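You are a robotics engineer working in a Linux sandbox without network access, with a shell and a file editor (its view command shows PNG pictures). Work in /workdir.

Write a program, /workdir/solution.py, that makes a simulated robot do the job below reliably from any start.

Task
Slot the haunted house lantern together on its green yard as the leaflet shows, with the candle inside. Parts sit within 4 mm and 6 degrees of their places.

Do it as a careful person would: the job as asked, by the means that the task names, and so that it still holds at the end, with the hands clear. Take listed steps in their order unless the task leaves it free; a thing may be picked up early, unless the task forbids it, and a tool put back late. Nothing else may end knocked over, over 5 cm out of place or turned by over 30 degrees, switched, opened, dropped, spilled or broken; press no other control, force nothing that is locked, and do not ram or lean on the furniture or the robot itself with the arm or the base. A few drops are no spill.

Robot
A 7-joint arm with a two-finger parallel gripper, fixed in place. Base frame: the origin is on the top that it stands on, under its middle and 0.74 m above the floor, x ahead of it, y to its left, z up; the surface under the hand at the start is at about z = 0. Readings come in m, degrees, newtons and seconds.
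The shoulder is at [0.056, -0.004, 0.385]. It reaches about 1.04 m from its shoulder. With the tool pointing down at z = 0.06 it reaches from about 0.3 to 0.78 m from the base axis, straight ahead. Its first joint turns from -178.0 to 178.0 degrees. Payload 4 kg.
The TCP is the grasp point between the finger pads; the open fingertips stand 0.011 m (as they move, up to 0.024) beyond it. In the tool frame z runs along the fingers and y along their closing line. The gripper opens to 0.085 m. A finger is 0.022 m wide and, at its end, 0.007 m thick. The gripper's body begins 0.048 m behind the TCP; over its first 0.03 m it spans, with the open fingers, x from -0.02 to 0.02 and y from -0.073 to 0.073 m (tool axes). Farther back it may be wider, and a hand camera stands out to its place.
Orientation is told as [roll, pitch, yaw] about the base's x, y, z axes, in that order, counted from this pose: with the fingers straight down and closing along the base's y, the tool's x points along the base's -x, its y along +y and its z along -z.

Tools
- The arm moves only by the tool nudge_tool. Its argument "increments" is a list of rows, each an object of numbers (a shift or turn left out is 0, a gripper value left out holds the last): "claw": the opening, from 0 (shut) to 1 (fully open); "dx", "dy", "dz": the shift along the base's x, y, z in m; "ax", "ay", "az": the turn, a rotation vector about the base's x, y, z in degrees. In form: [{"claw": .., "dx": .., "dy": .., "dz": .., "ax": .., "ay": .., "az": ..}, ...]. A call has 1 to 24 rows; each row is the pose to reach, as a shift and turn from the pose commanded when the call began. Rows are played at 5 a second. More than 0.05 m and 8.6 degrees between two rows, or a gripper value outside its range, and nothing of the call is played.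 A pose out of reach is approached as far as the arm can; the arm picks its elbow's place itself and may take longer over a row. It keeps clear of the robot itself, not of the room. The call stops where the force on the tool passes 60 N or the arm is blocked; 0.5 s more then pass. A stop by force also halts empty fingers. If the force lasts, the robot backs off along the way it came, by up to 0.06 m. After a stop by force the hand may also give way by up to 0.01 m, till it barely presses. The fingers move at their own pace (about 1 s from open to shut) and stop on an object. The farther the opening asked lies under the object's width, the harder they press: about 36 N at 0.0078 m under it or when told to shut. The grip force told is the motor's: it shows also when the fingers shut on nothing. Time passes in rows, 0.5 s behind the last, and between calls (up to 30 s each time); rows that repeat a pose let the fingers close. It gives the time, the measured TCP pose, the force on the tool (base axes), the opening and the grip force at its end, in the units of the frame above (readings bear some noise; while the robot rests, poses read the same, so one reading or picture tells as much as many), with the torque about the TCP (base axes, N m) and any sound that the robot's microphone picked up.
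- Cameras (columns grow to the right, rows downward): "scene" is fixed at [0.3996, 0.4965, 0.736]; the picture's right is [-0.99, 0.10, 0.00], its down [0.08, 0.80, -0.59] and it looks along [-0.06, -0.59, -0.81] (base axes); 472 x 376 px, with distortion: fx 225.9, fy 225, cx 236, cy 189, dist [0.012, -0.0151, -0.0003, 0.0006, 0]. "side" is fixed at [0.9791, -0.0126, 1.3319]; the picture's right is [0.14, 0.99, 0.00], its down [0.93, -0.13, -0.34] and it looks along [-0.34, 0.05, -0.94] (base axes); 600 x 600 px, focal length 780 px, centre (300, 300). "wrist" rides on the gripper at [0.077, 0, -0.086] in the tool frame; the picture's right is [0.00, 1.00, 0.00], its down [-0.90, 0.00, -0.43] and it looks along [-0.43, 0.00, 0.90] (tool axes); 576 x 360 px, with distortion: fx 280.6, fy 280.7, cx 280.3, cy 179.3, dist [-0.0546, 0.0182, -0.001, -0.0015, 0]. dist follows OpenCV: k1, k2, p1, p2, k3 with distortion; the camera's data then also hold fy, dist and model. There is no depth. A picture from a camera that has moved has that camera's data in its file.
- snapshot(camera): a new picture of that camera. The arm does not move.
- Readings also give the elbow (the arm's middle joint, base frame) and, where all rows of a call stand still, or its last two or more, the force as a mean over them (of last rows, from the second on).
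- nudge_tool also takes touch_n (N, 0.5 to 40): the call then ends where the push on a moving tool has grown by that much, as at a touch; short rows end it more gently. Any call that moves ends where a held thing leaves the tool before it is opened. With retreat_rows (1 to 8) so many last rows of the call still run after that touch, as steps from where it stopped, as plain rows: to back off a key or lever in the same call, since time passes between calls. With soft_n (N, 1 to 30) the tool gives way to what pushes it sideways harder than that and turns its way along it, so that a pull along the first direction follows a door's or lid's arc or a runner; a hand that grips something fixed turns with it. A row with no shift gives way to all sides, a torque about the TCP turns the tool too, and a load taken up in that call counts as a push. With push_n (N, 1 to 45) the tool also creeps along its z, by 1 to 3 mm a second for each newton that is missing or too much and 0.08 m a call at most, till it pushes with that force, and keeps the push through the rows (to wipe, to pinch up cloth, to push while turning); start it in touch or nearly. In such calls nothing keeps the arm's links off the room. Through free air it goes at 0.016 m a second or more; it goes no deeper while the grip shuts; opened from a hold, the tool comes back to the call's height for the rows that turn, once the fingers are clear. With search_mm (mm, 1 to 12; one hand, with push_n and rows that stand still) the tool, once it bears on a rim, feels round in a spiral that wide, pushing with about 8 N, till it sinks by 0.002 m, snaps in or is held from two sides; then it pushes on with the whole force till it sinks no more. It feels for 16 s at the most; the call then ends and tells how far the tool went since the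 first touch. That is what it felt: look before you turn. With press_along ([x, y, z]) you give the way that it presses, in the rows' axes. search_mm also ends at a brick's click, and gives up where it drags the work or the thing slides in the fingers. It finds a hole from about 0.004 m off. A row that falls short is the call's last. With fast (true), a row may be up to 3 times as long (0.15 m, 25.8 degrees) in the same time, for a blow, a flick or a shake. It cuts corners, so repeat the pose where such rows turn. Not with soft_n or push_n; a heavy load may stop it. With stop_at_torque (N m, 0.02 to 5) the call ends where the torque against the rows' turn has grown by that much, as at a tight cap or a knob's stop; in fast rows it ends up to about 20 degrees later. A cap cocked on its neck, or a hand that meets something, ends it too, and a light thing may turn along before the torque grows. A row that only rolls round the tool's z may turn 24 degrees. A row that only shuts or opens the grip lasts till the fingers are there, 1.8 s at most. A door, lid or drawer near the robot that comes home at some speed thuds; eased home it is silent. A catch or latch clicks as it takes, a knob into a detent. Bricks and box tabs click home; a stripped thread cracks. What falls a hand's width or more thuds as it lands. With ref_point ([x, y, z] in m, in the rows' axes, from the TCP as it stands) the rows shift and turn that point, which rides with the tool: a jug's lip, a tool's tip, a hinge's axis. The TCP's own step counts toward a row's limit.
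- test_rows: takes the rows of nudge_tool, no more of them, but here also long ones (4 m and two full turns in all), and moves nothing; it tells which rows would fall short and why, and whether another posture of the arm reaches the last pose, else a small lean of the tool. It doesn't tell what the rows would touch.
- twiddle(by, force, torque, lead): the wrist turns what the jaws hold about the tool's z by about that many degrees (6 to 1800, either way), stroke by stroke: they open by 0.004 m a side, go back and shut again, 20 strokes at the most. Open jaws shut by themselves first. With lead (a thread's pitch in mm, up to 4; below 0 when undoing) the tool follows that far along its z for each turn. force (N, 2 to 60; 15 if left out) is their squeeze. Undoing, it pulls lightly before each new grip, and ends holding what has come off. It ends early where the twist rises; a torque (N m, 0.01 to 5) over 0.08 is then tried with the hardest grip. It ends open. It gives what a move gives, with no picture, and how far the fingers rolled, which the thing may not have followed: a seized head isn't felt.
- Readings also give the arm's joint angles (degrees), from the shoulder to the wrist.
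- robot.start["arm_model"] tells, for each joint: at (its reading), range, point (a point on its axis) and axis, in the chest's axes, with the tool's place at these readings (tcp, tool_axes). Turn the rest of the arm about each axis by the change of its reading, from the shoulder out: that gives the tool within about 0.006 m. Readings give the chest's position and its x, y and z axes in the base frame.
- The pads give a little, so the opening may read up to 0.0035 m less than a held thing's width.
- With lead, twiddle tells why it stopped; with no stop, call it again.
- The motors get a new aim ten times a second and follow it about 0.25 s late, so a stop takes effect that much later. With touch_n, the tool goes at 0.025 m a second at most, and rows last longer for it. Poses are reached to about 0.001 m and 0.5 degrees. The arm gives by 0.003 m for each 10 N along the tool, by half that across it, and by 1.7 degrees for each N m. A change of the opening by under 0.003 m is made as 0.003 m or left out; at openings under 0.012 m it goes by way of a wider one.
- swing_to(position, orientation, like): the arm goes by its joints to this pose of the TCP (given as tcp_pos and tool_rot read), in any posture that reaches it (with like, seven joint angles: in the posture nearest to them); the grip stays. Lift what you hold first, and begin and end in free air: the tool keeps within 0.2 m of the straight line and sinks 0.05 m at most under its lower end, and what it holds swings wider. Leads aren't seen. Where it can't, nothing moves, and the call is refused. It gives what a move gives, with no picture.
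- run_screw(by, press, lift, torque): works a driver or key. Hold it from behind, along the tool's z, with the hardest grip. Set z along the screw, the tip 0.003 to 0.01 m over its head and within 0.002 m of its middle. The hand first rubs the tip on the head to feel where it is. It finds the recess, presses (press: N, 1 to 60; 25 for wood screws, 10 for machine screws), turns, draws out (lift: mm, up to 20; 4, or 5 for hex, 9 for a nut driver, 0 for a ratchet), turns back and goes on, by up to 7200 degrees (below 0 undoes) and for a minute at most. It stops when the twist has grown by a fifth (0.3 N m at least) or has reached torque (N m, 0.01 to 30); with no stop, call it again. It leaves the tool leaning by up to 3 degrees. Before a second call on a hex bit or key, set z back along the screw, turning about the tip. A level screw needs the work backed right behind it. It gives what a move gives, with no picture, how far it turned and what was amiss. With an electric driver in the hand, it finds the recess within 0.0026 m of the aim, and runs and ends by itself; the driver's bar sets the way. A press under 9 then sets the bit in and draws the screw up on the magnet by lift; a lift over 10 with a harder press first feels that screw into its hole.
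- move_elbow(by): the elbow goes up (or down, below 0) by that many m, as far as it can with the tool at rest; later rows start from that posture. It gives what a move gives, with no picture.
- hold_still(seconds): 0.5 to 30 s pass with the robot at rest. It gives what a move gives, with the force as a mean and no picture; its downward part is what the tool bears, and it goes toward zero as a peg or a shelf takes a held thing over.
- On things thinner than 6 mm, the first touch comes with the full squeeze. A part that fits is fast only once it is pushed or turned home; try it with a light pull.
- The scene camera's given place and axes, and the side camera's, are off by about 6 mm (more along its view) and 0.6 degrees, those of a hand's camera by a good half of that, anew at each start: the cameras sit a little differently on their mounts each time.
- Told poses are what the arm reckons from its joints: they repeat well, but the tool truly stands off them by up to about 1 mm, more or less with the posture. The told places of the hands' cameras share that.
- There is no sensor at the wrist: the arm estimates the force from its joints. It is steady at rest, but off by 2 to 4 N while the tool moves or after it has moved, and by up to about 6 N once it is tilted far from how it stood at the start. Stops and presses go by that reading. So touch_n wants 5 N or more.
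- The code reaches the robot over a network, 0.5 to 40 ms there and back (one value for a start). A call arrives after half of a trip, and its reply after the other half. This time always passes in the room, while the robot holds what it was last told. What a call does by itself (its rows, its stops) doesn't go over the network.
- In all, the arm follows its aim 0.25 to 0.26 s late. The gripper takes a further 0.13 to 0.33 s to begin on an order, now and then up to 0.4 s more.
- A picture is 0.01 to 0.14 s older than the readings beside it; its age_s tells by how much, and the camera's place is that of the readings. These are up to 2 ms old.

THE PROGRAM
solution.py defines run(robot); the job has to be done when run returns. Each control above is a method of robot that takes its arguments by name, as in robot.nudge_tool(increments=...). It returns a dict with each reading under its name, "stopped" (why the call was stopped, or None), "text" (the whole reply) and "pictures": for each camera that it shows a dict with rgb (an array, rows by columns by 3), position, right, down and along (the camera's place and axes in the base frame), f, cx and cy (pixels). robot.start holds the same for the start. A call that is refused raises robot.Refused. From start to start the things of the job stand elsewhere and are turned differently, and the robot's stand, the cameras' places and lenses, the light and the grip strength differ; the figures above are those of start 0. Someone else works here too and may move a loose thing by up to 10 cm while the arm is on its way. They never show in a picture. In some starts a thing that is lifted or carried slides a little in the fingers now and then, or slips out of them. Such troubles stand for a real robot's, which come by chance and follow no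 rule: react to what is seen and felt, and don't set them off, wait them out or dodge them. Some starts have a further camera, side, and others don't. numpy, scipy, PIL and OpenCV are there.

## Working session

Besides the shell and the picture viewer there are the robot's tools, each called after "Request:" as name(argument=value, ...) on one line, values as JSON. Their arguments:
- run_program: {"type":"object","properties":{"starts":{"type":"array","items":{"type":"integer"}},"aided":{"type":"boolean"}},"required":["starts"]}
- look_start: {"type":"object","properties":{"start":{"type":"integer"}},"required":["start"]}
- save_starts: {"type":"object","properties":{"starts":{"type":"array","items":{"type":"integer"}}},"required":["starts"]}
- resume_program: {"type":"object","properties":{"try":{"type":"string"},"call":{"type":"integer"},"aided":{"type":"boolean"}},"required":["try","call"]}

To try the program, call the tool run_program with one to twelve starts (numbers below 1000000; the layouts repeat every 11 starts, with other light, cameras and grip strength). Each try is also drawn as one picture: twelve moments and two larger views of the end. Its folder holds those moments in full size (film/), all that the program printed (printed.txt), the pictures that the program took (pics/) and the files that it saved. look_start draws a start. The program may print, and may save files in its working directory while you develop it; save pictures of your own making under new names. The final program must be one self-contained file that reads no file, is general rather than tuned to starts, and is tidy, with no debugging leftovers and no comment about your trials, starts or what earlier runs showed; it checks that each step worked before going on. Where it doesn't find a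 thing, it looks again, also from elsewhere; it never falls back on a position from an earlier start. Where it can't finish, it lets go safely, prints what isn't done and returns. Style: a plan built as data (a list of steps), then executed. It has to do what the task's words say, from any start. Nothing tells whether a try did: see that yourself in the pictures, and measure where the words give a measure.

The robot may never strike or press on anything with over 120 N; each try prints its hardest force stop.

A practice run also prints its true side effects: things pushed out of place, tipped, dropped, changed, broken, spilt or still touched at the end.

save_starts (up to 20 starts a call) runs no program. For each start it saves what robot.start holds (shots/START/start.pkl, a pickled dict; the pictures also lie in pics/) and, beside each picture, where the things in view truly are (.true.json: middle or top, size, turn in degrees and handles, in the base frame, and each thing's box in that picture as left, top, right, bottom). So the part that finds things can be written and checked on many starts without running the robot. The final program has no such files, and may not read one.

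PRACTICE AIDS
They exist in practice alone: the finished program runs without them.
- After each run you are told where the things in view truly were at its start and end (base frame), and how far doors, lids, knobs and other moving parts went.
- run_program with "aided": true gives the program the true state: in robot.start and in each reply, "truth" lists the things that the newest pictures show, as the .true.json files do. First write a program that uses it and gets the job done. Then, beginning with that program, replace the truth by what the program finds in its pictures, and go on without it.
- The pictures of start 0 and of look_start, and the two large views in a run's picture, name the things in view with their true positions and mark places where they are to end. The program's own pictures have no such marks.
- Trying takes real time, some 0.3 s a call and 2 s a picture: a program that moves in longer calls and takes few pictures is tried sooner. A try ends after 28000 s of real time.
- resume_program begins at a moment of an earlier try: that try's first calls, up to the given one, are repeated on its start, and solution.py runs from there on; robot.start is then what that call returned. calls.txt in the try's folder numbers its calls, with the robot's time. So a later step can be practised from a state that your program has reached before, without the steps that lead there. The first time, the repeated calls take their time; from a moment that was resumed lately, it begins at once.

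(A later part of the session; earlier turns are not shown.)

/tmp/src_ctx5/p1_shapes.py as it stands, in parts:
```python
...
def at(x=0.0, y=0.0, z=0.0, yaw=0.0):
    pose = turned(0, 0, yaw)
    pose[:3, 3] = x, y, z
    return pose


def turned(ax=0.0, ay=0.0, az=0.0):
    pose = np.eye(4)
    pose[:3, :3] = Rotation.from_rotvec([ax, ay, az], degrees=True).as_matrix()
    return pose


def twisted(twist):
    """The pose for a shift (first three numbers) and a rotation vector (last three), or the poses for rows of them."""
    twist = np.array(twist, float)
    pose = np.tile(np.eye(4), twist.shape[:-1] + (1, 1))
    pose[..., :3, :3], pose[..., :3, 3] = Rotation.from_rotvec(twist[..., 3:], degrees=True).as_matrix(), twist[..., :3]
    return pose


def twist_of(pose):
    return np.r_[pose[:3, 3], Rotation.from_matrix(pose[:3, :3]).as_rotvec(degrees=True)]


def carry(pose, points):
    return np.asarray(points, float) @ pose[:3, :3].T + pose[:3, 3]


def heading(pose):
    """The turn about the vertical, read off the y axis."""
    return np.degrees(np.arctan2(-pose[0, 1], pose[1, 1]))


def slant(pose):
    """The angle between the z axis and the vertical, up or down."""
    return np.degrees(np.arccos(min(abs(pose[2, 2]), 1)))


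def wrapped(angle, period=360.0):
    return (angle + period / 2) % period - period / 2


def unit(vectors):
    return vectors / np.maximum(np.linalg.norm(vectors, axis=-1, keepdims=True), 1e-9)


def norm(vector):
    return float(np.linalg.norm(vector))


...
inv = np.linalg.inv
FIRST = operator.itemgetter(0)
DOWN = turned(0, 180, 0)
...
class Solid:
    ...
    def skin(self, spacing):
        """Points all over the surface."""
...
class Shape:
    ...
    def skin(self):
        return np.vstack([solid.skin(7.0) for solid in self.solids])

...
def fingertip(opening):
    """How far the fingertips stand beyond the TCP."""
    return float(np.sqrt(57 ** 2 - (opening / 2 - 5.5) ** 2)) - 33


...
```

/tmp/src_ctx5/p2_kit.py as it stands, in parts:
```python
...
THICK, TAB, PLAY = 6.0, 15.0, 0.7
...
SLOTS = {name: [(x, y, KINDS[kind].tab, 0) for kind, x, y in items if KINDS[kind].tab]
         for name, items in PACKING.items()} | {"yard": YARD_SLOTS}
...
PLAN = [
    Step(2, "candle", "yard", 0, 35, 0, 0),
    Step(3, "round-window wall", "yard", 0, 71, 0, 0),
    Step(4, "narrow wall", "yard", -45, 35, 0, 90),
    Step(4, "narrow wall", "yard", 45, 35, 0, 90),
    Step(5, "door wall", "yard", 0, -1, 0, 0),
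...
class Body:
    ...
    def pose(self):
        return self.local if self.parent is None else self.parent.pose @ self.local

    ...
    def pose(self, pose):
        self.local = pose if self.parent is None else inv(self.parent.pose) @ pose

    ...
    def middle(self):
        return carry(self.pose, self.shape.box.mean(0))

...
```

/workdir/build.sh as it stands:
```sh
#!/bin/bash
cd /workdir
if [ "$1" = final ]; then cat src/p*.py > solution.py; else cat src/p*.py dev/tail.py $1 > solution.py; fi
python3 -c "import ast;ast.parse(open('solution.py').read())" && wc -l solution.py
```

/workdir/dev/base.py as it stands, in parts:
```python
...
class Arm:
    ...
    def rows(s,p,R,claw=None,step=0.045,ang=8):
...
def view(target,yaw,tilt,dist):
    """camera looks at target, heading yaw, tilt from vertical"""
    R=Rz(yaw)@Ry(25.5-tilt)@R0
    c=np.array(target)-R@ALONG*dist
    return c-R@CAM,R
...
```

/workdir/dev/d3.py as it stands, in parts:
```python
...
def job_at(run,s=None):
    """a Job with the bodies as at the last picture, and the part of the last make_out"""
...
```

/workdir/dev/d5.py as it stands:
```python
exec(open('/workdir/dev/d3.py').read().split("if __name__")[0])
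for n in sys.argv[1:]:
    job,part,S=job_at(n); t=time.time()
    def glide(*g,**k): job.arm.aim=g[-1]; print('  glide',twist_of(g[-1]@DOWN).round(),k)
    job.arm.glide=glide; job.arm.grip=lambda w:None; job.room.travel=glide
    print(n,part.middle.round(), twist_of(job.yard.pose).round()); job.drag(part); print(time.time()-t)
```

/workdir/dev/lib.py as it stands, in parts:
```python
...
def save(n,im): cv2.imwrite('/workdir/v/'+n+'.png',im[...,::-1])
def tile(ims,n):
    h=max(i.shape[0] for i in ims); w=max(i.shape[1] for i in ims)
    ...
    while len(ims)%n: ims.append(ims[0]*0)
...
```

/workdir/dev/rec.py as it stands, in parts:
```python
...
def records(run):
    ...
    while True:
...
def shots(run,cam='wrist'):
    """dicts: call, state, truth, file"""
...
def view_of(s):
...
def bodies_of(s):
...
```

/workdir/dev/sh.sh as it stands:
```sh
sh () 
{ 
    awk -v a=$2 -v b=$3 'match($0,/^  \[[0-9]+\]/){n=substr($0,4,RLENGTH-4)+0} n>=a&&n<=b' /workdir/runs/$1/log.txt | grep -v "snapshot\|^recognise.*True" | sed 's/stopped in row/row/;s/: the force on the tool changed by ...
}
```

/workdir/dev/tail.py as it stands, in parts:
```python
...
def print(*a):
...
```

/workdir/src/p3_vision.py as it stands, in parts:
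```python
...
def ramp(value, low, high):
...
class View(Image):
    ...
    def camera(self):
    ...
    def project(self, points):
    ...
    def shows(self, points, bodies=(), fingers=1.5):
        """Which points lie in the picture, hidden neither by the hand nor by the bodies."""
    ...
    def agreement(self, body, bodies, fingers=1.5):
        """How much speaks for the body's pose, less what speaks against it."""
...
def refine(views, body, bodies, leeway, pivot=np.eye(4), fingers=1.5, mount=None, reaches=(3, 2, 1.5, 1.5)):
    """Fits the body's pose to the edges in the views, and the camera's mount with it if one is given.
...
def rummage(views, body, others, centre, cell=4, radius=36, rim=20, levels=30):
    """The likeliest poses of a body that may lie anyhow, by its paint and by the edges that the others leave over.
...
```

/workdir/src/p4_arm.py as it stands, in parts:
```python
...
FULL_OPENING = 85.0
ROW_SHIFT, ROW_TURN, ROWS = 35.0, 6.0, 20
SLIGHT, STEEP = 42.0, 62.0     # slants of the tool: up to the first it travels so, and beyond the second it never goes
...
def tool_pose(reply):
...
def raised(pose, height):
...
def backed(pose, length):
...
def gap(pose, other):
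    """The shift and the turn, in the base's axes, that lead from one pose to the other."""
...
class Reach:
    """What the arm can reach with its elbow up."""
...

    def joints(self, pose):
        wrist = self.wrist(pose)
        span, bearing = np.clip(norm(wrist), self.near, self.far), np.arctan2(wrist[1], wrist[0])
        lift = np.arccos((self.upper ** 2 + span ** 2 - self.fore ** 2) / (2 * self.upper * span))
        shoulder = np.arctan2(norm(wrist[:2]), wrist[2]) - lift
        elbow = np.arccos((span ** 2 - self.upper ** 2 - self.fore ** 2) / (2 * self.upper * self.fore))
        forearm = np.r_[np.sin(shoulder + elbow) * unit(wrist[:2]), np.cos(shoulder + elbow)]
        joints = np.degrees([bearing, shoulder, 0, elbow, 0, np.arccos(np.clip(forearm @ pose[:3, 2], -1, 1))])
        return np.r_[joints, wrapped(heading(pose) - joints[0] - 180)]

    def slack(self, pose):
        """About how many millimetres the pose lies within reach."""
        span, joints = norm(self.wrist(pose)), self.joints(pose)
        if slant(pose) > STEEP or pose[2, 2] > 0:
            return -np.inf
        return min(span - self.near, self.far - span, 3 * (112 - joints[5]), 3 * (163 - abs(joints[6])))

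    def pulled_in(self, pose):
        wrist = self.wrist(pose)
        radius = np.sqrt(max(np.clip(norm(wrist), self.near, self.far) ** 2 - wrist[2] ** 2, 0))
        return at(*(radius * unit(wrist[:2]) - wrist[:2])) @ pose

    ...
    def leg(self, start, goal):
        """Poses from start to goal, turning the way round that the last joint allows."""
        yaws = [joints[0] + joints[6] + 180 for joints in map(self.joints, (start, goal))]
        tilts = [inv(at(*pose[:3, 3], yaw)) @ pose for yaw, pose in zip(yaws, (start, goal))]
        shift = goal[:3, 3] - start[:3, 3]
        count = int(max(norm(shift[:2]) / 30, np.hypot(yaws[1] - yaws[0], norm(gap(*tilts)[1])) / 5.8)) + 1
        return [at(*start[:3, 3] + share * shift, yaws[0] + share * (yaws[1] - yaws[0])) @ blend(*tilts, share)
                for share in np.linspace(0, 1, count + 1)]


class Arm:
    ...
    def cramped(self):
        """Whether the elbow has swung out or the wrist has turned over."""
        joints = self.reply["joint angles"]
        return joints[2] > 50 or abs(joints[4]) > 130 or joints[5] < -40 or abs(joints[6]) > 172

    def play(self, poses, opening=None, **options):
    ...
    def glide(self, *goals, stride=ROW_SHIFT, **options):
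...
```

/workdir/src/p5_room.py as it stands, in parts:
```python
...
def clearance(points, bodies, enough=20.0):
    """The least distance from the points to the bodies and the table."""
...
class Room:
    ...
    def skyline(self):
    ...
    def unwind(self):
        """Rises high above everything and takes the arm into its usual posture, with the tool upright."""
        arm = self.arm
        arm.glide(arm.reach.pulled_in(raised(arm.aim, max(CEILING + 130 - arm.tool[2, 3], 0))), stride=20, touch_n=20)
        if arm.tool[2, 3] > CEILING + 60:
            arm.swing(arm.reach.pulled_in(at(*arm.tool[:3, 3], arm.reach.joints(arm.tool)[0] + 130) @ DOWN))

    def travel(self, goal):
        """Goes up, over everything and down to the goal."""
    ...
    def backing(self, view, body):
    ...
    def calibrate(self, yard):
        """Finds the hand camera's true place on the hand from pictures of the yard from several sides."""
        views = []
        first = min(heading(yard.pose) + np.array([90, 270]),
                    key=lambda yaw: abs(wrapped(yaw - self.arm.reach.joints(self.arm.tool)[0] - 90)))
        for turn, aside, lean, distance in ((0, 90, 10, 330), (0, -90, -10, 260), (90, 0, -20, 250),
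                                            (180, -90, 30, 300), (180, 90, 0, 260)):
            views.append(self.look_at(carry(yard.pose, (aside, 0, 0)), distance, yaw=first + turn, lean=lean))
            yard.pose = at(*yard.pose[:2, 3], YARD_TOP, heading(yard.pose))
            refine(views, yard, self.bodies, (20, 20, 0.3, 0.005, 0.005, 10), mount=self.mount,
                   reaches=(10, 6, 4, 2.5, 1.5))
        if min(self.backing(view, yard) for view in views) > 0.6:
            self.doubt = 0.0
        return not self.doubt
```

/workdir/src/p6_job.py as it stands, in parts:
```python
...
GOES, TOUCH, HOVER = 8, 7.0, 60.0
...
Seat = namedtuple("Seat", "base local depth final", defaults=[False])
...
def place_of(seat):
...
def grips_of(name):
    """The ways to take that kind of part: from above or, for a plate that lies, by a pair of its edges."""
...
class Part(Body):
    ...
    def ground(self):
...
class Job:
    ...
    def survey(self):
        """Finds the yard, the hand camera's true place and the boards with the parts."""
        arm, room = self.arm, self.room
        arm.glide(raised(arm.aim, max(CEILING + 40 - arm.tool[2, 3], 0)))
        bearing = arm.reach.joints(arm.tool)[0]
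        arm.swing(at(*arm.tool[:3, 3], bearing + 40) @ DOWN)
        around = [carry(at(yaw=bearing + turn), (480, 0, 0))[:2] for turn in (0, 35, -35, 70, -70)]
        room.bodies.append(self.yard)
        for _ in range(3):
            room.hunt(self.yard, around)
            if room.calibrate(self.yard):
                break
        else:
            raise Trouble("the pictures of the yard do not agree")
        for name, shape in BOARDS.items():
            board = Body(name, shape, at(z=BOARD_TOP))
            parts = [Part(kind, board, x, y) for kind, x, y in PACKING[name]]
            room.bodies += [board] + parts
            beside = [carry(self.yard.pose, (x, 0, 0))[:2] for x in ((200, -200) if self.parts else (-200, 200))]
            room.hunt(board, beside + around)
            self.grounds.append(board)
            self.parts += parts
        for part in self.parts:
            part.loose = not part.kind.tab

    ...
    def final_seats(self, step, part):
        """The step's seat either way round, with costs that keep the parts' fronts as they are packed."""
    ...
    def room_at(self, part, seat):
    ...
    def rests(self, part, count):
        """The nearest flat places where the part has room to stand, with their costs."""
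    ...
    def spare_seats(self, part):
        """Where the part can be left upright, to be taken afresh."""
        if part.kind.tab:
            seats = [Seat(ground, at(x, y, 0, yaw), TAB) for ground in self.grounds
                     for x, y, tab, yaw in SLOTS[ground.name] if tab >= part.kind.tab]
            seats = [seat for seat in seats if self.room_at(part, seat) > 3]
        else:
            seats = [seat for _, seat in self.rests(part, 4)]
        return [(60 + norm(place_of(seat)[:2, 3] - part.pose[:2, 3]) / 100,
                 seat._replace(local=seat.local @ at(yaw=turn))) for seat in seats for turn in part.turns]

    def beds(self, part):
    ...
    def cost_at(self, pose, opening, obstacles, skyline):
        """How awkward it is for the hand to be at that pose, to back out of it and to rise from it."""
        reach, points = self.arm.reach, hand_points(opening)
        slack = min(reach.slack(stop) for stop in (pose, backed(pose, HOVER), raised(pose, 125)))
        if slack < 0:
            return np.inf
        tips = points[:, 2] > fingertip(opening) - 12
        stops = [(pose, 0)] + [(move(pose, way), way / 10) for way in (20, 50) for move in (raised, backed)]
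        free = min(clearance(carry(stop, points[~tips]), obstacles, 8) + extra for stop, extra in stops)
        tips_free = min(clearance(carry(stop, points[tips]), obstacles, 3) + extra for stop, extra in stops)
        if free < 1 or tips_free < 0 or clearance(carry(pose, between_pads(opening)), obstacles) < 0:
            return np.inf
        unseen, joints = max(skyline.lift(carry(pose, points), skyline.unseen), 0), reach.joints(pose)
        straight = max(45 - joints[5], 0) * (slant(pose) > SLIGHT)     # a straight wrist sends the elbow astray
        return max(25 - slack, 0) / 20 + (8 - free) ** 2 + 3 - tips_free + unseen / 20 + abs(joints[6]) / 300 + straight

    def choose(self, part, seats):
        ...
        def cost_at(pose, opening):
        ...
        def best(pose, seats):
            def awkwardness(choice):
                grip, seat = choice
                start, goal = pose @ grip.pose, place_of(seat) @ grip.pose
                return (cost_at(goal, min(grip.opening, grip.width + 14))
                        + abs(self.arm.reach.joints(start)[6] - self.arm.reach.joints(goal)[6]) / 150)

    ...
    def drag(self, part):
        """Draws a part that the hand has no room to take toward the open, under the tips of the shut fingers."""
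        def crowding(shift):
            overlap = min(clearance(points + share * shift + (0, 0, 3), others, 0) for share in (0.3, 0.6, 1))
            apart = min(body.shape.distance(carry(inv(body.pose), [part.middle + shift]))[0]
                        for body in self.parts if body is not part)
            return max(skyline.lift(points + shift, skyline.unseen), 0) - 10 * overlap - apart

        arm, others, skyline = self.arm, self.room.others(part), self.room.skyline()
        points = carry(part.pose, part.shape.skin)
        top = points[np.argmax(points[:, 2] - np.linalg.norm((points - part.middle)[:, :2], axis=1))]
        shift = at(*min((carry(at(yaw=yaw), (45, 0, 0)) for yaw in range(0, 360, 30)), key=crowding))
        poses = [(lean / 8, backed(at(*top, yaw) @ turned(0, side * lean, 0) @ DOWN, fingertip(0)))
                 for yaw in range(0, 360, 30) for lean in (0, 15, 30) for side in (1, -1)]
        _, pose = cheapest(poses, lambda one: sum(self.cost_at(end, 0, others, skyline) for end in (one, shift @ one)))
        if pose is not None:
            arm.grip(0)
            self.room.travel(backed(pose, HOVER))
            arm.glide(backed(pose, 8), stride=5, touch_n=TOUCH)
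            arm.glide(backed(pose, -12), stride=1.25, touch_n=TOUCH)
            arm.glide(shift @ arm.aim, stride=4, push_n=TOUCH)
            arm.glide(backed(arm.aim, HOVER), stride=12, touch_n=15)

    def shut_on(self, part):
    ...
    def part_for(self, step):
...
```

```bash
cd /workdir; python3 - <<'E'
def sub(f,a,b):
    s=open(f).read(); assert s.count(a)==1,(f,a,s.count(a)); open(f,'w').write(s.replace(a,b))
f='src/p4_arm.py'
sub(f,'''    def joints(self, pose):
        wrist = self.wrist(pose)
        span, bearing = np.clip(norm(wrist), self.near, self.far), np.arctan2(wrist[1], wrist[0])
        lift = np.arccos((self.upper ** 2 + span ** 2 - self.fore ** 2) / (2 * self.upper * span))
        shoulder = np.arctan2(norm(wrist[:2]), wrist[2]) - lift
        elbow = np.arccos((span ** 2 - self.upper ** 2 - self.fore ** 2) / (2 * self.upper * self.fore))
        forearm = np.r_[np.sin(shoulder + elbow) * unit(wrist[:2]), np.cos(shoulder + elbow)]
        joints = np.degrees([bearing, shoulder, 0, elbow, 0, np.arccos(np.clip(forearm @ pose[:3, 2], -1, 1))])
        return np.r_[joints, wrapped(heading(pose) - joints[0] - 180)]
''','''    def bearing(self, pose):
        return np.degrees(np.arctan2(*self.wrist(pose)[1::-1]))

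    def spin(self, pose):
        """The last joint's angle for an upright tool with the pose's heading."""
        return wrapped(heading(pose) - self.bearing(pose) - 180)

    def joints(self, pose):
        wrist, bearing, spin = self.wrist(pose), self.bearing(pose), self.spin(pose)
        span = np.clip(norm(wrist), self.near, self.far)
        lift = np.arccos((self.upper ** 2 + span ** 2 - self.fore ** 2) / (2 * self.upper * span))
        elbow = np.arccos((span ** 2 - self.upper ** 2 - self.fore ** 2) / (2 * self.upper * self.fore))
        shoulder, elbow = np.degrees([np.arctan2(norm(wrist[:2]), wrist[2]) - lift, elbow])
        hand = turned(0, -shoulder - elbow, 0) @ at(yaw=-bearing) @ pose
        roll, bend, last = np.degrees([np.arctan2(hand[1, 2], hand[0, 2]), np.arccos(np.clip(hand[2, 2], -1, 1)),
                                       np.arctan2(hand[2, 1], hand[2, 0])])
        return np.array([bearing, shoulder, 0, elbow, -roll, bend, spin + wrapped(last - spin)])
''')
sub(f,'''        yaws = [joints[0] + joints[6] + 180 for joints in map(self.joints, (start, goal))]
''','''        yaws = [self.bearing(pose) + self.spin(pose) + 180 for pose in (start, goal)]
''')
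E
./build.sh; cd dev; export OMP_NUM_THREADS=1 OPENBLAS_NUM_THREADS=1; cat > elb3.py <<'E'
exec(open('/workdir/dev/rec.py').read())
for run in sys.argv[1:]:
    R=records(run); reach=Reach(R[0][3]); rows=[]
    for n,name,kw,rep,st in R[5:]:
        if isinstance(rep,dict) and 'elbow' in rep:
            p=tool_pose(rep); rows.append(np.r_[n,reach.joints(p),rep['joint angles'],slant(p),norm(reach.wrist(p)[:2])])
    A=np.array(rows); i=np.abs(A[:,5]).argmax(); j=np.abs(A[:,7]).argmax()
    f=lambda a:' '.join('%4d'%v for v in a)
    print(run[-7:],f(A[i]),'| q7',f(A[j,[0,7,14]]),'| minR',A[:,-1].min().round(),'minq6',A[:,6].min().round(), 'q3',A[:,10].min().round(),A[:,10].max().round(),'q2',A[:,9].min().round())
E
python3 elb3.py 016_start13 009_start{9,12,15,16,17,18,19,20,21,22,23,24} 014_start{13,14,15,16,17,18} 013_start{8,9,10,11,12}
```

```text
1768 solution.py
start13   24  -27   39    0  141  129   45 -180  -36   40  -11  140  125   51 -174   45  264 | q7   34 -181 -174 | minR 263.0 minq6 34.0 q3 -15.0 20.0 q2 2.0
_start9  225  -44   45    0  134 -174    1  266  -42   46    2  134   64   -2   28    0  297 | q7  225  266   28 | minR 278.0 minq6 1.0 q3 -88.0 8.0 q2 26.0
start12  235  -42   46    0  134  170    0  -80  -58   49  -21  133   92   16    0    0  299 | q7    7 -164 -163 | minR 287.0 minq6 1.0 q3 -94.0 9.0 q2 25.0
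start15   68  -27   41    0  140  -64   19    3  -45   44  -23  139   -9    8  -52   20  270 | q7   21  160  115 | minR 268.0 minq6 11.0 q3 -92.0 3.0 q2 24.0
start16  221  -44   46    0  134 -152    0  239  -44   46    0  134   62    0   24    0  301 | q7  221  239   24 | minR 268.0 minq6 0.0 q3 -90.0 8.0 q2 25.0
start17  130   -5   45    0  139   59   27   -9  -18   47  -17  139   68   38  -19   30  272 | q7   15  161  130 | minR 272.0 minq6 9.0 q3 -82.0 12.0 q2 20.0
start18  226  -47   46    0  134 -179    1  272  -42   46    6  135   79   -4   14    0  297 | q7  225  272   14 | minR 278.0 minq6 1.0 q3 -81.0 7.0 q2 16.0
start19  238  -45   46    0  138  177    5  -91  -36   46   12  139   61  -10   25    0  276 | q7   15  164  133 | minR 273.0 minq6 0.0 q3 -83.0 13.0 q2 25.0
start20  222  -44   46    0  134 -169    1  262  -43   46    2  134   60   -2   33    0  298 | q7  222  262   33 | minR 280.0 minq6 1.0 q3 -82.0 12.0 q2 26.0
start21   57   -9   40    0  138   56   20    0  -41   52  -44  137   76   51  -21   20  277 | q7   15  163  114 | minR 261.0 minq6 8.0 q3 -105.0 4.0 q2 15.0
start22  180   -1   46    0  136 -143   12   10  -13   48  -16  136  -24  -10 -106   10  289 | q7  162 -163 -153 | minR 265.0 minq6 3.0 q3 -106.0 21.0 q2 22.0
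start23  269  -43   46    0  134 -172    0  264  -41   46    1  134   63   -1   27    0  299 | q7  269  264   27 | minR 285.0 minq6 1.0 q3 -91.0 22.0 q2 25.0
start24  187   31   47    0  125  -76    8  -44   21   48  -12  125   23    2 -142   10  348 | q7   26 -164 -168 | minR 271.0 minq6 4.0 q3 -90.0 3.0 q2 18.0
start13  192   79   41    0  128   94   54 -172  122   62   66  130   18    0 -104   55  331 | q7  192 -172 -104 | minR 251.0 minq6 3.0 q3 -88.0 90.0 q2 4.0
start14  314  -57   46    0  138  177    4  -76  -53   46    5  138   42   -6   59    0  278 | q7  232  166  152 | minR 224.0 minq6 0.0 q3 -68.0 75.0 q2 -14.0
start15  339   34   46    0  135 -134   10    5   17   49  -23  134  -51  -12  -74    9  295 | q7  100 -196 -112 | minR 190.0 minq6 1.0 q3 -105.0 120.0 q2 12.0
start16  304  -44   46    0  134 -158    0  245  -78   60  -48  133   93   40   -2    0  299 | q7  304  245   -2 | minR 199.0 minq6 1.0 q3 -112.0 21.0 q2 9.0
start17  313  -41   46    0  138 -178    4  266  -66   53  -33  137  101   27  -11    0  277 | q7  313  266  -11 | minR 135.0 minq6 0.0 q3 -168.0 11.0 q2 -69.0
start18   55    5   50    0  136  178   26 -181  -16   56  -30  135  139   36 -134   19  285 | q7   55 -181 -134 | minR 264.0 minq6 5.0 q3 -99.0 114.0 q2 14.0
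_start8  292  -45   46    0  138  177    5  -90  -62   49  -23  138  106   18  -18    0  276 | q7  319  175  107 | minR 149.0 minq6 1.0 q3 -90.0 2.0 q2 -19.0
_start9  368  -44   46    0  134  179    0  -86  -44   46    0  134   26    0   66    0  298 | q7  176  194   68 | minR 148.0 minq6 1.0 q3 -88.0 49.0 q2 -16.0
start10  360   -2   45    0  138  179    4 -312   -9   46   -9  138  -59   -8  -74    0  277 | q7  362 -313  -74 | minR 180.0 minq6 1.0 q3 -110.0 53.0 q2 -4.0
start11  216   -1   46    0  136 -140   11    8   12   47   18  136 -113   22  -19    9  290 | q7  294  200   55 | minR 235.0 minq6 2.0 q3 -100.0 55.0 q2 -12.0
start12  403  -42   46    0  134  159    0  -68  -79   63  -52  133   93   45    2    0  299 | q7    7 -163 -162 | minR 278.0 minq6 1.0 q3 -94.0 4.0 q2 24.0
```

```bash
cd /workdir; python3 - <<'E'
def sub(f,a,b):
    s=open(f).read(); assert s.count(a)==1,(f,a,s.count(a)); open(f,'w').write(s.replace(a,b))
f='src/p4_arm.py'
sub(f,'''        return np.array([bearing, shoulder, 0, elbow, -roll, bend, spin + wrapped(last - spin)])
''','''        return np.array([bearing, shoulder, 0, elbow, -roll, bend, spin + wrapped(last - spin) * ramp(bend, 10, 30)])
''')
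sub(f,'''        span, joints = norm(self.wrist(pose)), self.joints(pose)
        if slant(pose) > STEEP or pose[2, 2] > 0:
            return -np.inf
        return min(span - self.near, self.far - span, 3 * (112 - joints[5]), 3 * (163 - abs(joints[6])))
''','''        if slant(pose) > STEEP or pose[2, 2] > 0:
            return -np.inf
        wrist, (roll, bend, last) = self.wrist(pose), self.joints(pose)[4:]
        awry = bend * (abs(np.sin(np.radians(roll))) - np.cos(np.radians(roll)))     # this sends the elbow astray
        return min(norm(wrist) - self.near, self.far - norm(wrist), norm(wrist[:2]) - INNER,
                   3 * min(112 - bend, 25 - awry, 163 - abs(last), 163 - abs(self.spin(pose))))
''')
sub(f,'''        radius = np.sqrt(max(np.clip(norm(wrist), self.near, self.far) ** 2 - wrist[2] ** 2, 0))
''','''        radius = np.sqrt(max(np.clip(norm(wrist), self.near, self.far) ** 2 - wrist[2] ** 2, INNER ** 2))
''')
sub(f,'''ROW_SHIFT, ROW_TURN''','''INNER = 240.0     # the wrist keeps this far from the base's axis
ROW_SHIFT, ROW_TURN''')
sub(f,'''        """Whether the elbow has swung out or the wrist has turned over."""
        joints = self.reply["joint angles"]
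        return joints[2] > 50 or abs(joints[4]) > 130 or joints[5] < -40 or abs(joints[6]) > 172
''','''        """Whether the elbow has swung out or the shoulder or the wrist has turned over."""
        _, shoulder, swivel, _, roll, bend, last = self.reply["joint angles"]
        return shoulder < -5 or not -115 < swivel < 45 or abs(roll) > 130 or bend < -40 or abs(last) > 172
''')
f='src/p6_job.py'
sub(f,'''        unseen, joints = max(skyline.lift(carry(pose, points), skyline.unseen), 0), reach.joints(pose)
        straight = max(45 - joints[5], 0) * (slant(pose) > SLIGHT)     # a straight wrist sends the elbow astray
        return max(25 - slack, 0) / 20 + (8 - free) ** 2 + 3 - tips_free + unseen / 20 + abs(joints[6]) / 300 + straight
''','''        unseen, (bend, last) = max(skyline.lift(carry(pose, points), skyline.unseen), 0), reach.joints(pose)[5:]
        straight = max(45 - bend, 0) * (slant(pose) > SLIGHT)
        return max(25 - slack, 0) / 20 + (8 - free) ** 2 + 3 - tips_free + unseen / 20 + abs(last) / 300 + straight
''')
sub(f,'''abs(self.arm.reach.joints(start)[6] - self.arm.reach.joints(goal)[6]) / 150)''','''abs(self.arm.reach.spin(start) - self.arm.reach.spin(goal)) / 150)''')
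sub(f,'''arm.reach.joints(arm.tool)[0]
''','''arm.reach.bearing(arm.tool)
''')
sub(f,'''            return max(skyline.lift(points + shift, skyline.unseen), 0) - 10 * overlap - apart
''','''            above = at(*part.middle + shift) @ DOWN
            beyond = norm(gap(above, arm.reach.pulled_in(above))[0])
            return max(skyline.lift(points + shift, skyline.unseen), 0) + beyond - 10 * overlap - min(apart, 80)
''')
sub(f,'''        poses = [(lean / 8, backed(at(*top, yaw) @ turned(0, side * lean, 0) @ DOWN, fingertip(0)))
                 for yaw in range(0, 360, 30) for lean in (0, 15, 30) for side in (1, -1)]
''','''        poses = [(abs(lean) / 8, at(*top, yaw) @ turned(0, lean, 0) @ DOWN @ at(11 * np.sign(lean), 0, -fingertip(0)))
                 for yaw in range(0, 360, 30) for lean in range(-60, 61, 15)]
''')
sub(f,'''            self.room.travel(backed(pose, HOVER))
            arm.glide(backed(pose, 8), stride=5, touch_n=TOUCH)
            arm.glide(backed(pose, -12), stride=1.25, touch_n=TOUCH)
            arm.glide(shift @ arm.aim, stride=4, push_n=TOUCH)
            arm.glide(backed(arm.aim, HOVER), stride=12, touch_n=15)
''','''            self.room.travel(raised(pose, 8))
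            arm.glide(raised(pose, -12), stride=1.25, touch_n=TOUCH)
            arm.glide(shift @ arm.aim, stride=4, push_n=TOUCH, press_along=[0, 0, -1])
''')
f='src/p5_room.py'
sub(f,'arm.reach.joints(arm.tool)[0] + 130','arm.reach.bearing(arm.tool) + 130')
sub(f,'self.arm.reach.joints(self.arm.tool)[0] - 90','self.arm.reach.bearing(self.arm.tool) - 90')
E
grep -n "joints(" src/*.py | cut -c1-140; ./build.sh; awk 'length>120{print FILENAME": "FNR}' src/*.py; cd dev; export OMP_NUM_THREADS=1 OPENBLAS_NUM_THREADS=1; python3 - <<'E'
exec(open('/workdir/dev/lib.py').read())
for lean in (-45,45):
    p=turned(0,lean,0)@DOWN@at(11*np.sign(lean),0,-fingertip(0)); print(lean, carry(p,[(11,0,fingertip(0)),(-11,0,fingertip(0))]).round(1).tolist())
E
python3 d5.py 013_start13 013_start15 014_start18
```

```text
src/p4_arm.py:75:    def joints(self, pose):
src/p4_arm.py:90:        wrist, (roll, bend, last) = self.wrist(pose), self.joints(pose)[4:]
src/p4_arm.py:166:                                          like=self.reach.joints(goal).tolist()))
src/p6_job.py:150:        unseen, (bend, last) = max(skyline.lift(carry(pose, points), skyline.unseen), 0), reach.joints(pose)[5:]
1771 solution.py
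-45 [[0.0, 0.0, 0.0], [15.6, 0.0, 15.6]]
45 [[-15.6, 0.0, 15.6], [0.0, 0.0, 0.0]]
013_start13 [376. 199.  38.] [410. 330.  22.  -0.   0.  90.]
  glide [ 374.  197.   87.   -0.   -0. -150.] {}
  glide [ 374.  197.   67.   -0.   -0. -150.] {'stride': 1.25, 'touch_n': 7.0}
  glide [ 419.  197.   67.   -0.   -0. -150.] {'stride': 4, 'push_n': 7.0, 'press_along': [0, 0, -1]}
1.41843843460083
013_start15 [332. 339.  47.] [362. 313.  22.   0.   0.  86.]
  glide [334. 337.  85.  47.  -0. 174.] {}
  glide [334. 337.  65.  47.  -0. 174.] {'stride': 1.25, 'touch_n': 7.0}
  glide [357. 376.  65.  47.  -0. 174.] {'stride': 4, 'push_n': 7.0, 'press_along': [0, 0, -1]}
3.8873610496520996
014_start18 [890. 344.   3.] [493.  14.  22.   0.   0.  49.]
  glide [ 880.  342.   38.   58.   16. -140.] {}
  glide [ 880.  342.   18.   58.   16. -140.] {'stride': 1.25, 'touch_n': 7.0}
  glide [ 841.  320.   18.   58.   16. -140.] {'stride': 4, 'push_n': 7.0, 'press_along': [0, 0, -1]}
0.7385480403900146
```

```bash
cd /workdir; sed -i 's/+ beyond - 10 \* overlap - min(apart, 80)/+ 2 * beyond - 10 * overlap - apart/' src/p6_job.py; ./build.sh; source dev/sh.sh; sh 014_start17 346 384 150 | grep -v nudge; cd dev; export OMP_NUM_THREADS=1 OPENBLAS_NUM_THREADS=1; python3 - <<'E'
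exec(open('/workdir/dev/rec.py').read())
S=[s for s in shots('014_start17') if 352<s['call']<378]
print([s['call'] for s in S])
save('d6',tile([cv2.imread(s['file'])[...,::-1] for s in S[:6]],3))
E
```

```text
1771 solution.py
settled fence [-12.5 0.3 0. 0. 0.1 0.2]
held fence [-12.5 0.3 0. 0. 0.1 0.2] TRUE-est [-17.6 0.1 -0. ] yaw -0.3 tilt 0/0
held fence [-12.5 0.3 0. 0. 0.1 0.2] TRUE-est [-17.5 0.1 0.2] yaw -0.3 tilt 0/0
press fence 5.2
measure fence False [54.7 32. 0. 0. 0. 0. ] back=0.10 TRUE-est [-8.1 0.2 6.9] yaw -0.2 tilt 29/0
make_out fence False [215.6 48.2 8.3 18.5 0.3 41.9] [0.34 0.3 0.33] TRUE-est [ -3.4 -180.8 76.1] yaw 2.8 tilt 29/18 
make_out fence False [ 646.9 -175.5 1. 5.6 -46.9 -132.2] [0.1 0. 0.1] TRUE-est [ 18.2 -99.5 98.8] yaw 6.7 tilt 0/37 
[359, 362, 365, 367, 370, 373, 375]
```

View /workdir/v/d6.png

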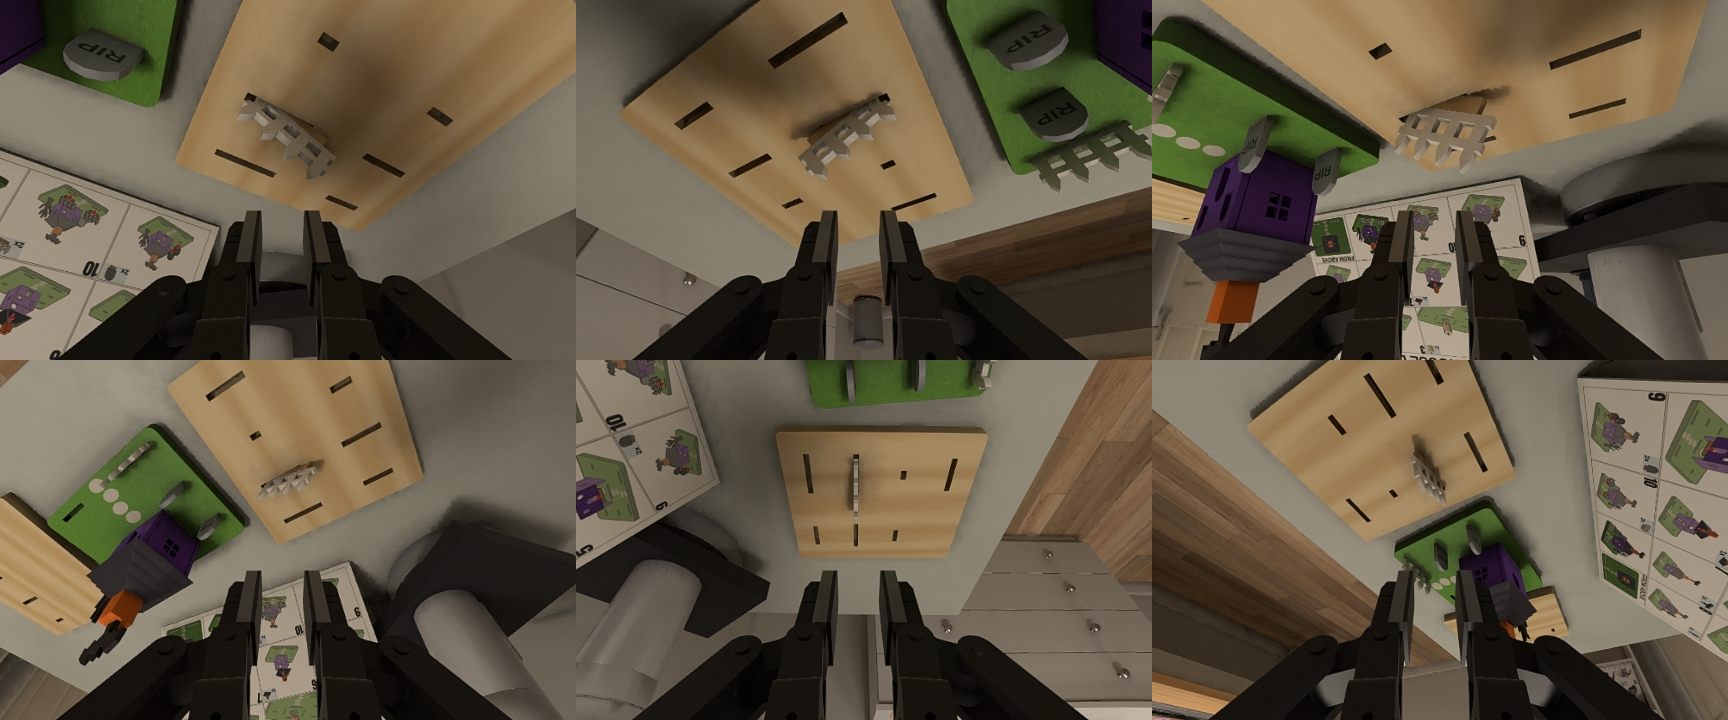

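```bash
cd /workdir/dev; export OMP_NUM_THREADS=1 OPENBLAS_NUM_THREADS=1; cat > d6.py <<'E'
exec(open('/workdir/dev/d3.py').read().split("if __name__")[0])
run='014_start17'; S={s['call']:s for s in shots(run)}
job,part,_=job_at(run,S[367]); room=job.room; last=[p for n,p,par,l in S[367]['state']['bodies'] if n=='fence' and par is None][0]
others=room.others(part); skin=part.shape.skin
for calls in ([367,370,373],[359,362,365],[359,362,365,367,370,373]):
    views=[view_of(S[c]) for c in calls]
    def fitted(pose):
        part.pose = pose
        refine(views, part, room.bodies, (6, 6, 6, 8, 8, 8), part.axes, reaches=(5, 4, 3, 2, 1.5))
        overlap = max(-2 - clearance(carry(part.pose, skin[skin[:, 2] > 0]), others), 0)
        return sum(view.agreement(part, room.bodies) for view in views) - 10 * overlap, part.pose
    def show(t,sc): print(calls,t,round(sc,1),twist_of(inv(last)@part.pose).round(),np.round([room.backing(v,part) for v in views],2))
    for sgn in (1,-1):
        sc,part.pose=fitted(last@at(-8,0,7)@at(0,0,14)@turned(0,29*sgn,0)@at(0,0,-14)); show('truth',sc)
    sc,part.pose=fitted(last); show('last',sc)
    for i in range(3):
        nearby = [part.pose @ part.axes @ twisted(12 * way * axis) @ inv(part.axes) for axis in np.eye(6)[3:] for way in (-1, 1)]
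        sc,part.pose=max(map(fitted,[part.pose]+nearby),key=FIRST); show(i,sc)
    if len(calls)==3:
        part.pose=last; t=time.time(); G=rummage(views,part,others,np.r_[part.middle[:2],40]); sc,part.pose=max(map(fitted,G),key=FIRST); show('rummage',sc)
E
python3 d6.py
```

```text
[367, 370, 373] truth -48.5 [-15.   1.   9.   0.  29.  -0.] [0.79 0.79 0.78]
[367, 370, 373] truth -63.3 [  1.   0.   7.  -1. -28.  -0.] [0.39 0.67 0.31]
[367, 370, 373] last -31.8 [-8. -0. -0. -2.  9.  0.] [0.41 0.6  0.48]
[367, 370, 373] 0 -1.4 [-7. -1.  2. -4.  8.  2.] [0.4  0.69 0.61]
[367, 370, 373] 1 9.3 [-6. -1.  1. -2.  0.  0.] [0.35 0.44 0.48]
[367, 370, 373] 2 9.4 [-6. -1.  0. -2.  0.  0.] [0.34 0.45 0.47]
[367, 370, 373] rummage 9.7 [ 16. 198. -12.  17.  -4.  -4.] [0.35 0.24 0.31]
[359, 362, 365] truth -35.8 [-15.   1.   8.   0.  29.  -0.] [0.85 0.86 0.85]
[359, 362, 365] truth -86.3 [  1.  -0.   7.  -2. -31.  -0.] [0.28 0.26 0.21]
[359, 362, 365] last -1.6 [-1. -1.  0.  3.  0.  0.] [0.26 0.26 0.16]
[359, 362, 365] 0 -1.6 [-2. -1.  0.  3.  0.  0.] [0.26 0.28 0.15]
[359, 362, 365] 1 -3.8 [-3. -1.  1.  3.  2. -0.] [0.22 0.25 0.17]
[359, 362, 365] 2 -3.2 [-4. -1.  1.  2.  3. -0.] [0.22 0.3  0.19]
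[359, 362, 365] rummage 8.1 [ 47. 184. -11.  55.   7.   1.] [0.11 0.   0.24]
[359, 362, 365, 367, 370, 373] truth -7.3 [-15.   1.   8.   0.  29.  -0.] [0.85 0.86 0.83 0.78 0.86 0.78]
[359, 362, 365, 367, 370, 373] truth -71.1 [  1.   0.   7.  -1. -30.  -0.] [0.3  0.27 0.16 0.36 0.64 0.25]
[359, 362, 365, 367, 370, 373] last -3.9 [-2. -0. -1. -2.  2.  0.] [0.19 0.23 0.18 0.24 0.47 0.42]
[359, 362, 365, 367, 370, 373] 0 -19.4 [-4. -1.  1. -2.  6.  8.] [0.19 0.25 0.19 0.34 0.28 0.43]
[359, 362, 365, 367, 370, 373] 1 0.3 [-5. -2.  2. -5.  4.  2.] [0.17 0.24 0.17 0.28 0.42 0.47]
[359, 362, 365, 367, 370, 373] 2 6.9 [-5. -1.  0. -2. -1. -0.] [0.21 0.23 0.23 0.36 0.47 0.45]
```

```bash
cd /workdir; python3 - <<'E'
def sub(f,a,b):
    s=open(f).read(); assert s.count(a)==1,(f,a,s.count(a)); open(f,'w').write(s.replace(a,b))
f='src/p6_job.py'
sub(f,'''        """Where the part can be left upright, to be taken afresh."""
        if part.kind.tab:
            seats = [Seat(ground, at(x, y, 0, yaw), TAB) for ground in self.grounds
                     for x, y, tab, yaw in SLOTS[ground.name] if tab >= part.kind.tab]
            seats = [seat for seat in seats if self.room_at(part, seat) > 3]
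        else:
            seats = [seat for _, seat in self.rests(part, 4)]
        return [(60 + norm(place_of(seat)[:2, 3] - part.pose[:2, 3]) / 100,
                 seat._replace(local=seat.local @ at(yaw=turn))) for seat in seats for turn in part.turns]
''','''        """Where the part can be left upright, to be taken afresh, with the costs; a snug slot is best."""
        if part.kind.tab:
            seats = [(tab - part.kind.tab, Seat(ground, at(x, y, 0, yaw), TAB)) for ground in self.grounds
                     for x, y, tab, yaw in SLOTS[ground.name] if tab >= part.kind.tab]
            seats = [(play, seat) for play, seat in seats if self.room_at(part, seat) > 3]
        else:
            seats = self.rests(part, 4)
        return [(60 + cost + norm(place_of(seat)[:2, 3] - part.pose[:2, 3]) / 100,
                 seat._replace(local=seat.local @ at(yaw=turn))) for cost, seat in seats for turn in part.turns]
''')
E
./build.sh dev/slip.py; cd dev; export OMP_NUM_THREADS=1 OPENBLAS_NUM_THREADS=1; for i in 0 2 4 6 8 10; do (python3 fake.py $i > /tmp/f$i.txt 2>&1 & python3 fake.py $((i+1)) > /tmp/f$((i+1)).txt 2>&1; wait); done; for i in 0 1 2 3 4 5 6 7 8 9 10; do cat /tmp/f$i.txt | sed 's/ [0-9.]*s;/;/g;s/ lean//g;s/ turn / t/g' | cut -c1-330; done
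```

```text
1801 solution.py
survey 36; candle 0 t0; round- 20 t0; narrow 40 t-90; narrow 9 t89; door w 0 t0; roof 0 t0; bat 0 t0; tree 30 t180; graves 9 t0; graves 9 t0; fence 0 t0; fence 20 t0; 
sim 461 cpu 36
survey 35; candle 0 t0; round- 9 t0; narrow 30 t89; narrow 9 t89; door w 0 t0; roof 0 t0; bat 0 t0; tree 29 t180; graves 9 t0; graves 9 t0; fence 0 t0; fence 0 t0; 
sim 475 cpu 36
survey 37; candle 0 t0; round- 0 t0; narrow 0 t89; narrow 9 t89; door w 0 t0; roof 0 t0; bat 0 t0; tree 29 t180; graves 9 t0; graves 20 t0; fence 0 t0; fence 0 t0; 
sim 466 cpu 39
survey 35; candle 0 t0; round- 30 t0; narrow 30 t89; narrow 0 t89; door w 0 t0; roof 0 t0; bat 0 t0; tree 9 t180; graves 9 t0; graves 9 t0; fence 0 t0; fence 0 t0; 
sim 483 cpu 38
survey 35; candle 0 t0; round- 9 t0; narrow 20 t89; narrow 9 t89; door w 0 t0; roof 0 t0; bat 0 t0; tree 9 t180; graves 9 t0; graves 29 t180; fence 0 t0; fence 0 t0; 
sim 467 cpu 38
survey 34; candle 0 t0; round- 0 t0; narrow 20 t89; narrow 9 t89; door w 0 t0; roof 0 t0; bat 0 t0; tree 9 t180; graves 9 t0; graves 9 t0; fence 0 t0; fence 0 t0; 
sim 472 cpu 40
survey 36; candle 0 t0; round- 9 t0; narrow 30 t-90; narrow 9 t89; door w 0 t0; roof 0 t0; bat 0 t0; tree 9 t180; graves 9 t0; graves 20 t0; fence 0 t0; fence 0 t0; 
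sim 467 cpu 32
survey 34; candle 0 t0; round- 9 t0; narrow 30 t89; narrow 9 t89; door w 0 t0; roof 0 t0; bat 0 t0; tree 9 t180; graves 9 t0; graves 20 t0; fence 0 t0; fence 0 t0; 
sim 472 cpu 35
survey 36; candle 0 t0; round- 9 t0; narrow 30 t-90; narrow 9 t89; door w 0 t0; roof 0 t0; bat 0 t0; tree 9 t180; graves 9 t0; graves 20 t0; fence 0 t0; fence 0 t0; 
sim 471 cpu 36
survey 36; candle 0 t0; round- 9 t0; narrow 30 t89; narrow 9 t89; door w 0 t0; roof 0 t0; bat 0 t0; tree 9 t180; graves 9 t0; graves 20 t0; fence 0 t0; fence 0 t0; 
sim 470 cpu 37
survey 35; candle 0 t0; round- 20 t0; narrow 9 t89; narrow 0 t89; door w 0 t0; roof 0 t0; bat 0 t0; tree 9 t180; graves 0 t0; graves 9 t0; fence 0 t0; fence 0 t0; 
sim 459 cpu 36
```

```bash
cd /workdir/dev; export OMP_NUM_THREADS=1 OPENBLAS_NUM_THREADS=1; cat lib.py | head -8 | cut -c1-200; cat > d7.py <<'E'
exec(open('/workdir/dev/fake.py').read().split("ch=job.choose")[0])
for st in PLAN:
    p=job.part_for(st)
    if st.kind=='gravestone':
        others=job.room.others(p); sky=job.room.skyline(); print()
        for g in grips_of(p.name):
            if not g.by_edges and g.opening>20 and slant(g.pose)<45:
                a=p.pose@g.pose; b=place_of(job.final_seats(st,p)[0][1])@g.pose; R=job.arm.reach
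                print(twist_of(g.pose@DOWN)[3:].round(),round(job.cost_at(a,g.opening,others,sky),1),round(job.cost_at(b,20,others,sky),1),np.round([R.slack(a),R.slack(b)]),R.joints(a)[4:].round(),round(R.spin(a)),R.joints(b)[4:].round(),round(R.spin(b)))
    seat=job.final_seats(st,p)[0][1]; p.parent,p.local,p.loose=seat.base,seat.local,False; job.placed[st]=p
E
python3 d7.py 4 | tail -19
```

```text
import glob,pickle,sys,os,json,time
for _f in sorted(glob.glob('/workdir/src/p*.py')): exec(compile(open(_f).read(),_f,'exec'))
np.set_printoptions(suppress=True,linewidth=200,precision=2)
def load(pat): return [pickle.load(open(f,'rb')) for f in sorted(glob.glob(pat))]
def toolof(a):
    T=np.eye(4); T[:3,:3]=Rotation.from_euler('xyz',a['tool_rot'],degrees=True).as_matrix(); T=T@DOWN; T[:3,3]=1000*np.array(a['tcp_pos']); return T
def mkview(s,mount): return View(s['pic'],mount,toolof(s['arm']),1000*s['arm']['gripper_width'])
def draw(view,group,bodies,k=3,crop=None,fingers=1.5,gamma=0.7):

[  0. -40.   0.] 0.5 inf [ 27. -91.] [-71.  26. -89.] -139 [-111.   43.   17.] -98
[  0. -30.   0.] 0.4 inf [ 63. -52.] [ -36.   31. -114.] -142 [-115.   32.   10.] -106
[  0. -20.   0.] 0.4 inf [38. -0.] [ -16.   46. -135.] -145 [-111.   19.  -63.] -115
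[  0. -10.   0.] inf 0.4 [-5. 58.] [  -6.   66. -145.] -147 [ -73.    9. -123.] -123
[ 0. -0.  0.] inf 0.4 [-51. 100.] [   0.   75. -149.] -149 [  -0.   14. -130.] -130
[ 0. 10.  0.] inf 37.8 [-99.  46.] [   5.   84. -152.] -151 [  16.   27. -148.] -135
[ 0. 20.  0.] inf inf [-146.   17.] [   9.   92. -154.] -153 [  20.   40. -157.] -140
[ 0. 30.  0.] inf inf [-192.    7.] [  13.  100. -155.] -154 [  22.   53. -161.] -144
[ 0. 40.  0.] inf inf [-235.    1.] [  16.  108. -156.] -155 [  23.   66. -163.] -147
[ 62.  -0. 169.] inf inf [-235.  137.] [ 16. 108.  24.] 25 [23. 66. 17.] 33
[ 47.  -0. 174.] inf inf [-192.  165.] [ 13. 100.  25.] 26 [22. 53. 19.] 36
[ 31.  -0. 177.] inf inf [-146.  147.] [ 9. 92. 26.] 27 [20. 40. 23.] 40
[ 16.  -0. 179.] inf inf [-99. 131.] [ 5. 84. 28.] 29 [16. 27. 32.] 45
[  0.  -0. 180.] inf 36.2 [-51. 117.] [ 0. 75. 31.] 31 [ 0. 14. 50.] 50
[-16.   0. 179.] inf 36.2 [-5. 58.] [-6. 66. 35.] 33 [-73.   9.  57.] 57
[-31.   0. 177.] 0.2 inf [38. -0.] [-16.  46.  45.] 35 [-111.   19.  117.] 65
[-47.   0. 174.] 0.2 inf [ 76. -80.] [-36.  31.  66.] 38 [-115.   32.  190.] 74
[-62.   0. 169.] 0.5 inf [  27. -102.] [-71.  26.  91.] 41 [-111.   43.  197.] 82
```

```bash
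cd /workdir; sed -i 's/25 - awry/35 - awry/' src/p4_arm.py; ./build.sh dev/slip.py; cd dev; export OMP_NUM_THREADS=1 OPENBLAS_NUM_THREADS=1; python3 fake.py 4 | sed 's/ [0-9.]*s;/;/g;s/ lean//g;s/ turn / t/g'; python3 - <<'E'
exec(open('/workdir/dev/rec.py').read())
ims=[]
for run in ('014_start14','014_start16'):
    S=shots(run); best={}
    for s in S[-40:]:
        B,held=bodies_of(s); v=view_of(s)
        for k,b in enumerate([b for b in B if b.name=='gravestone' and b.parent is B[0]]):
            ray=v.camera[:3,3]-b.middle; f=unit(ray)@b.pose[:3,1]; px=v.project(b.middle[None])[0]
            if v.shows(np.array([b.middle+4*np.sign(f)*b.pose[:3,1]]),B)[0]:
                key=(round(b.local[1,3]),f>0); sc=abs(f)/norm(ray)
                if sc>best.get(key,(0,))[0]: best[key]=(sc,s,px)
    for key in sorted(best):
        _,s,px=best[key]; im=cv2.imread(s['file'])[...,::-1]; print(run,key)
        ims.append(cv2.resize(cv2.getRectSubPix(im.copy(),(100,100),tuple(map(float,px))),(250,250),interpolation=cv2.INTER_CUBIC))
save('d6',tile(ims,4))
E
```

```text
1801 solution.py
survey 35; candle 0 t0; round- 9 t0; narrow 20 t89; narrow 9 t89; door w 0 t0; roof 0 t0; bat 0 t0; tree 9 t180; graves 9 t0; graves 20 t0; fence 0 t0; fence 0 t0; 
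sim 464 cpu 38
014_start14 (-15, np.False_)
014_start14 (-15, np.True_)
014_start14 (50, np.False_)
014_start14 (50, np.True_)
014_start16 (-15, np.False_)
014_start16 (-15, np.True_)
014_start16 (50, np.False_)
```

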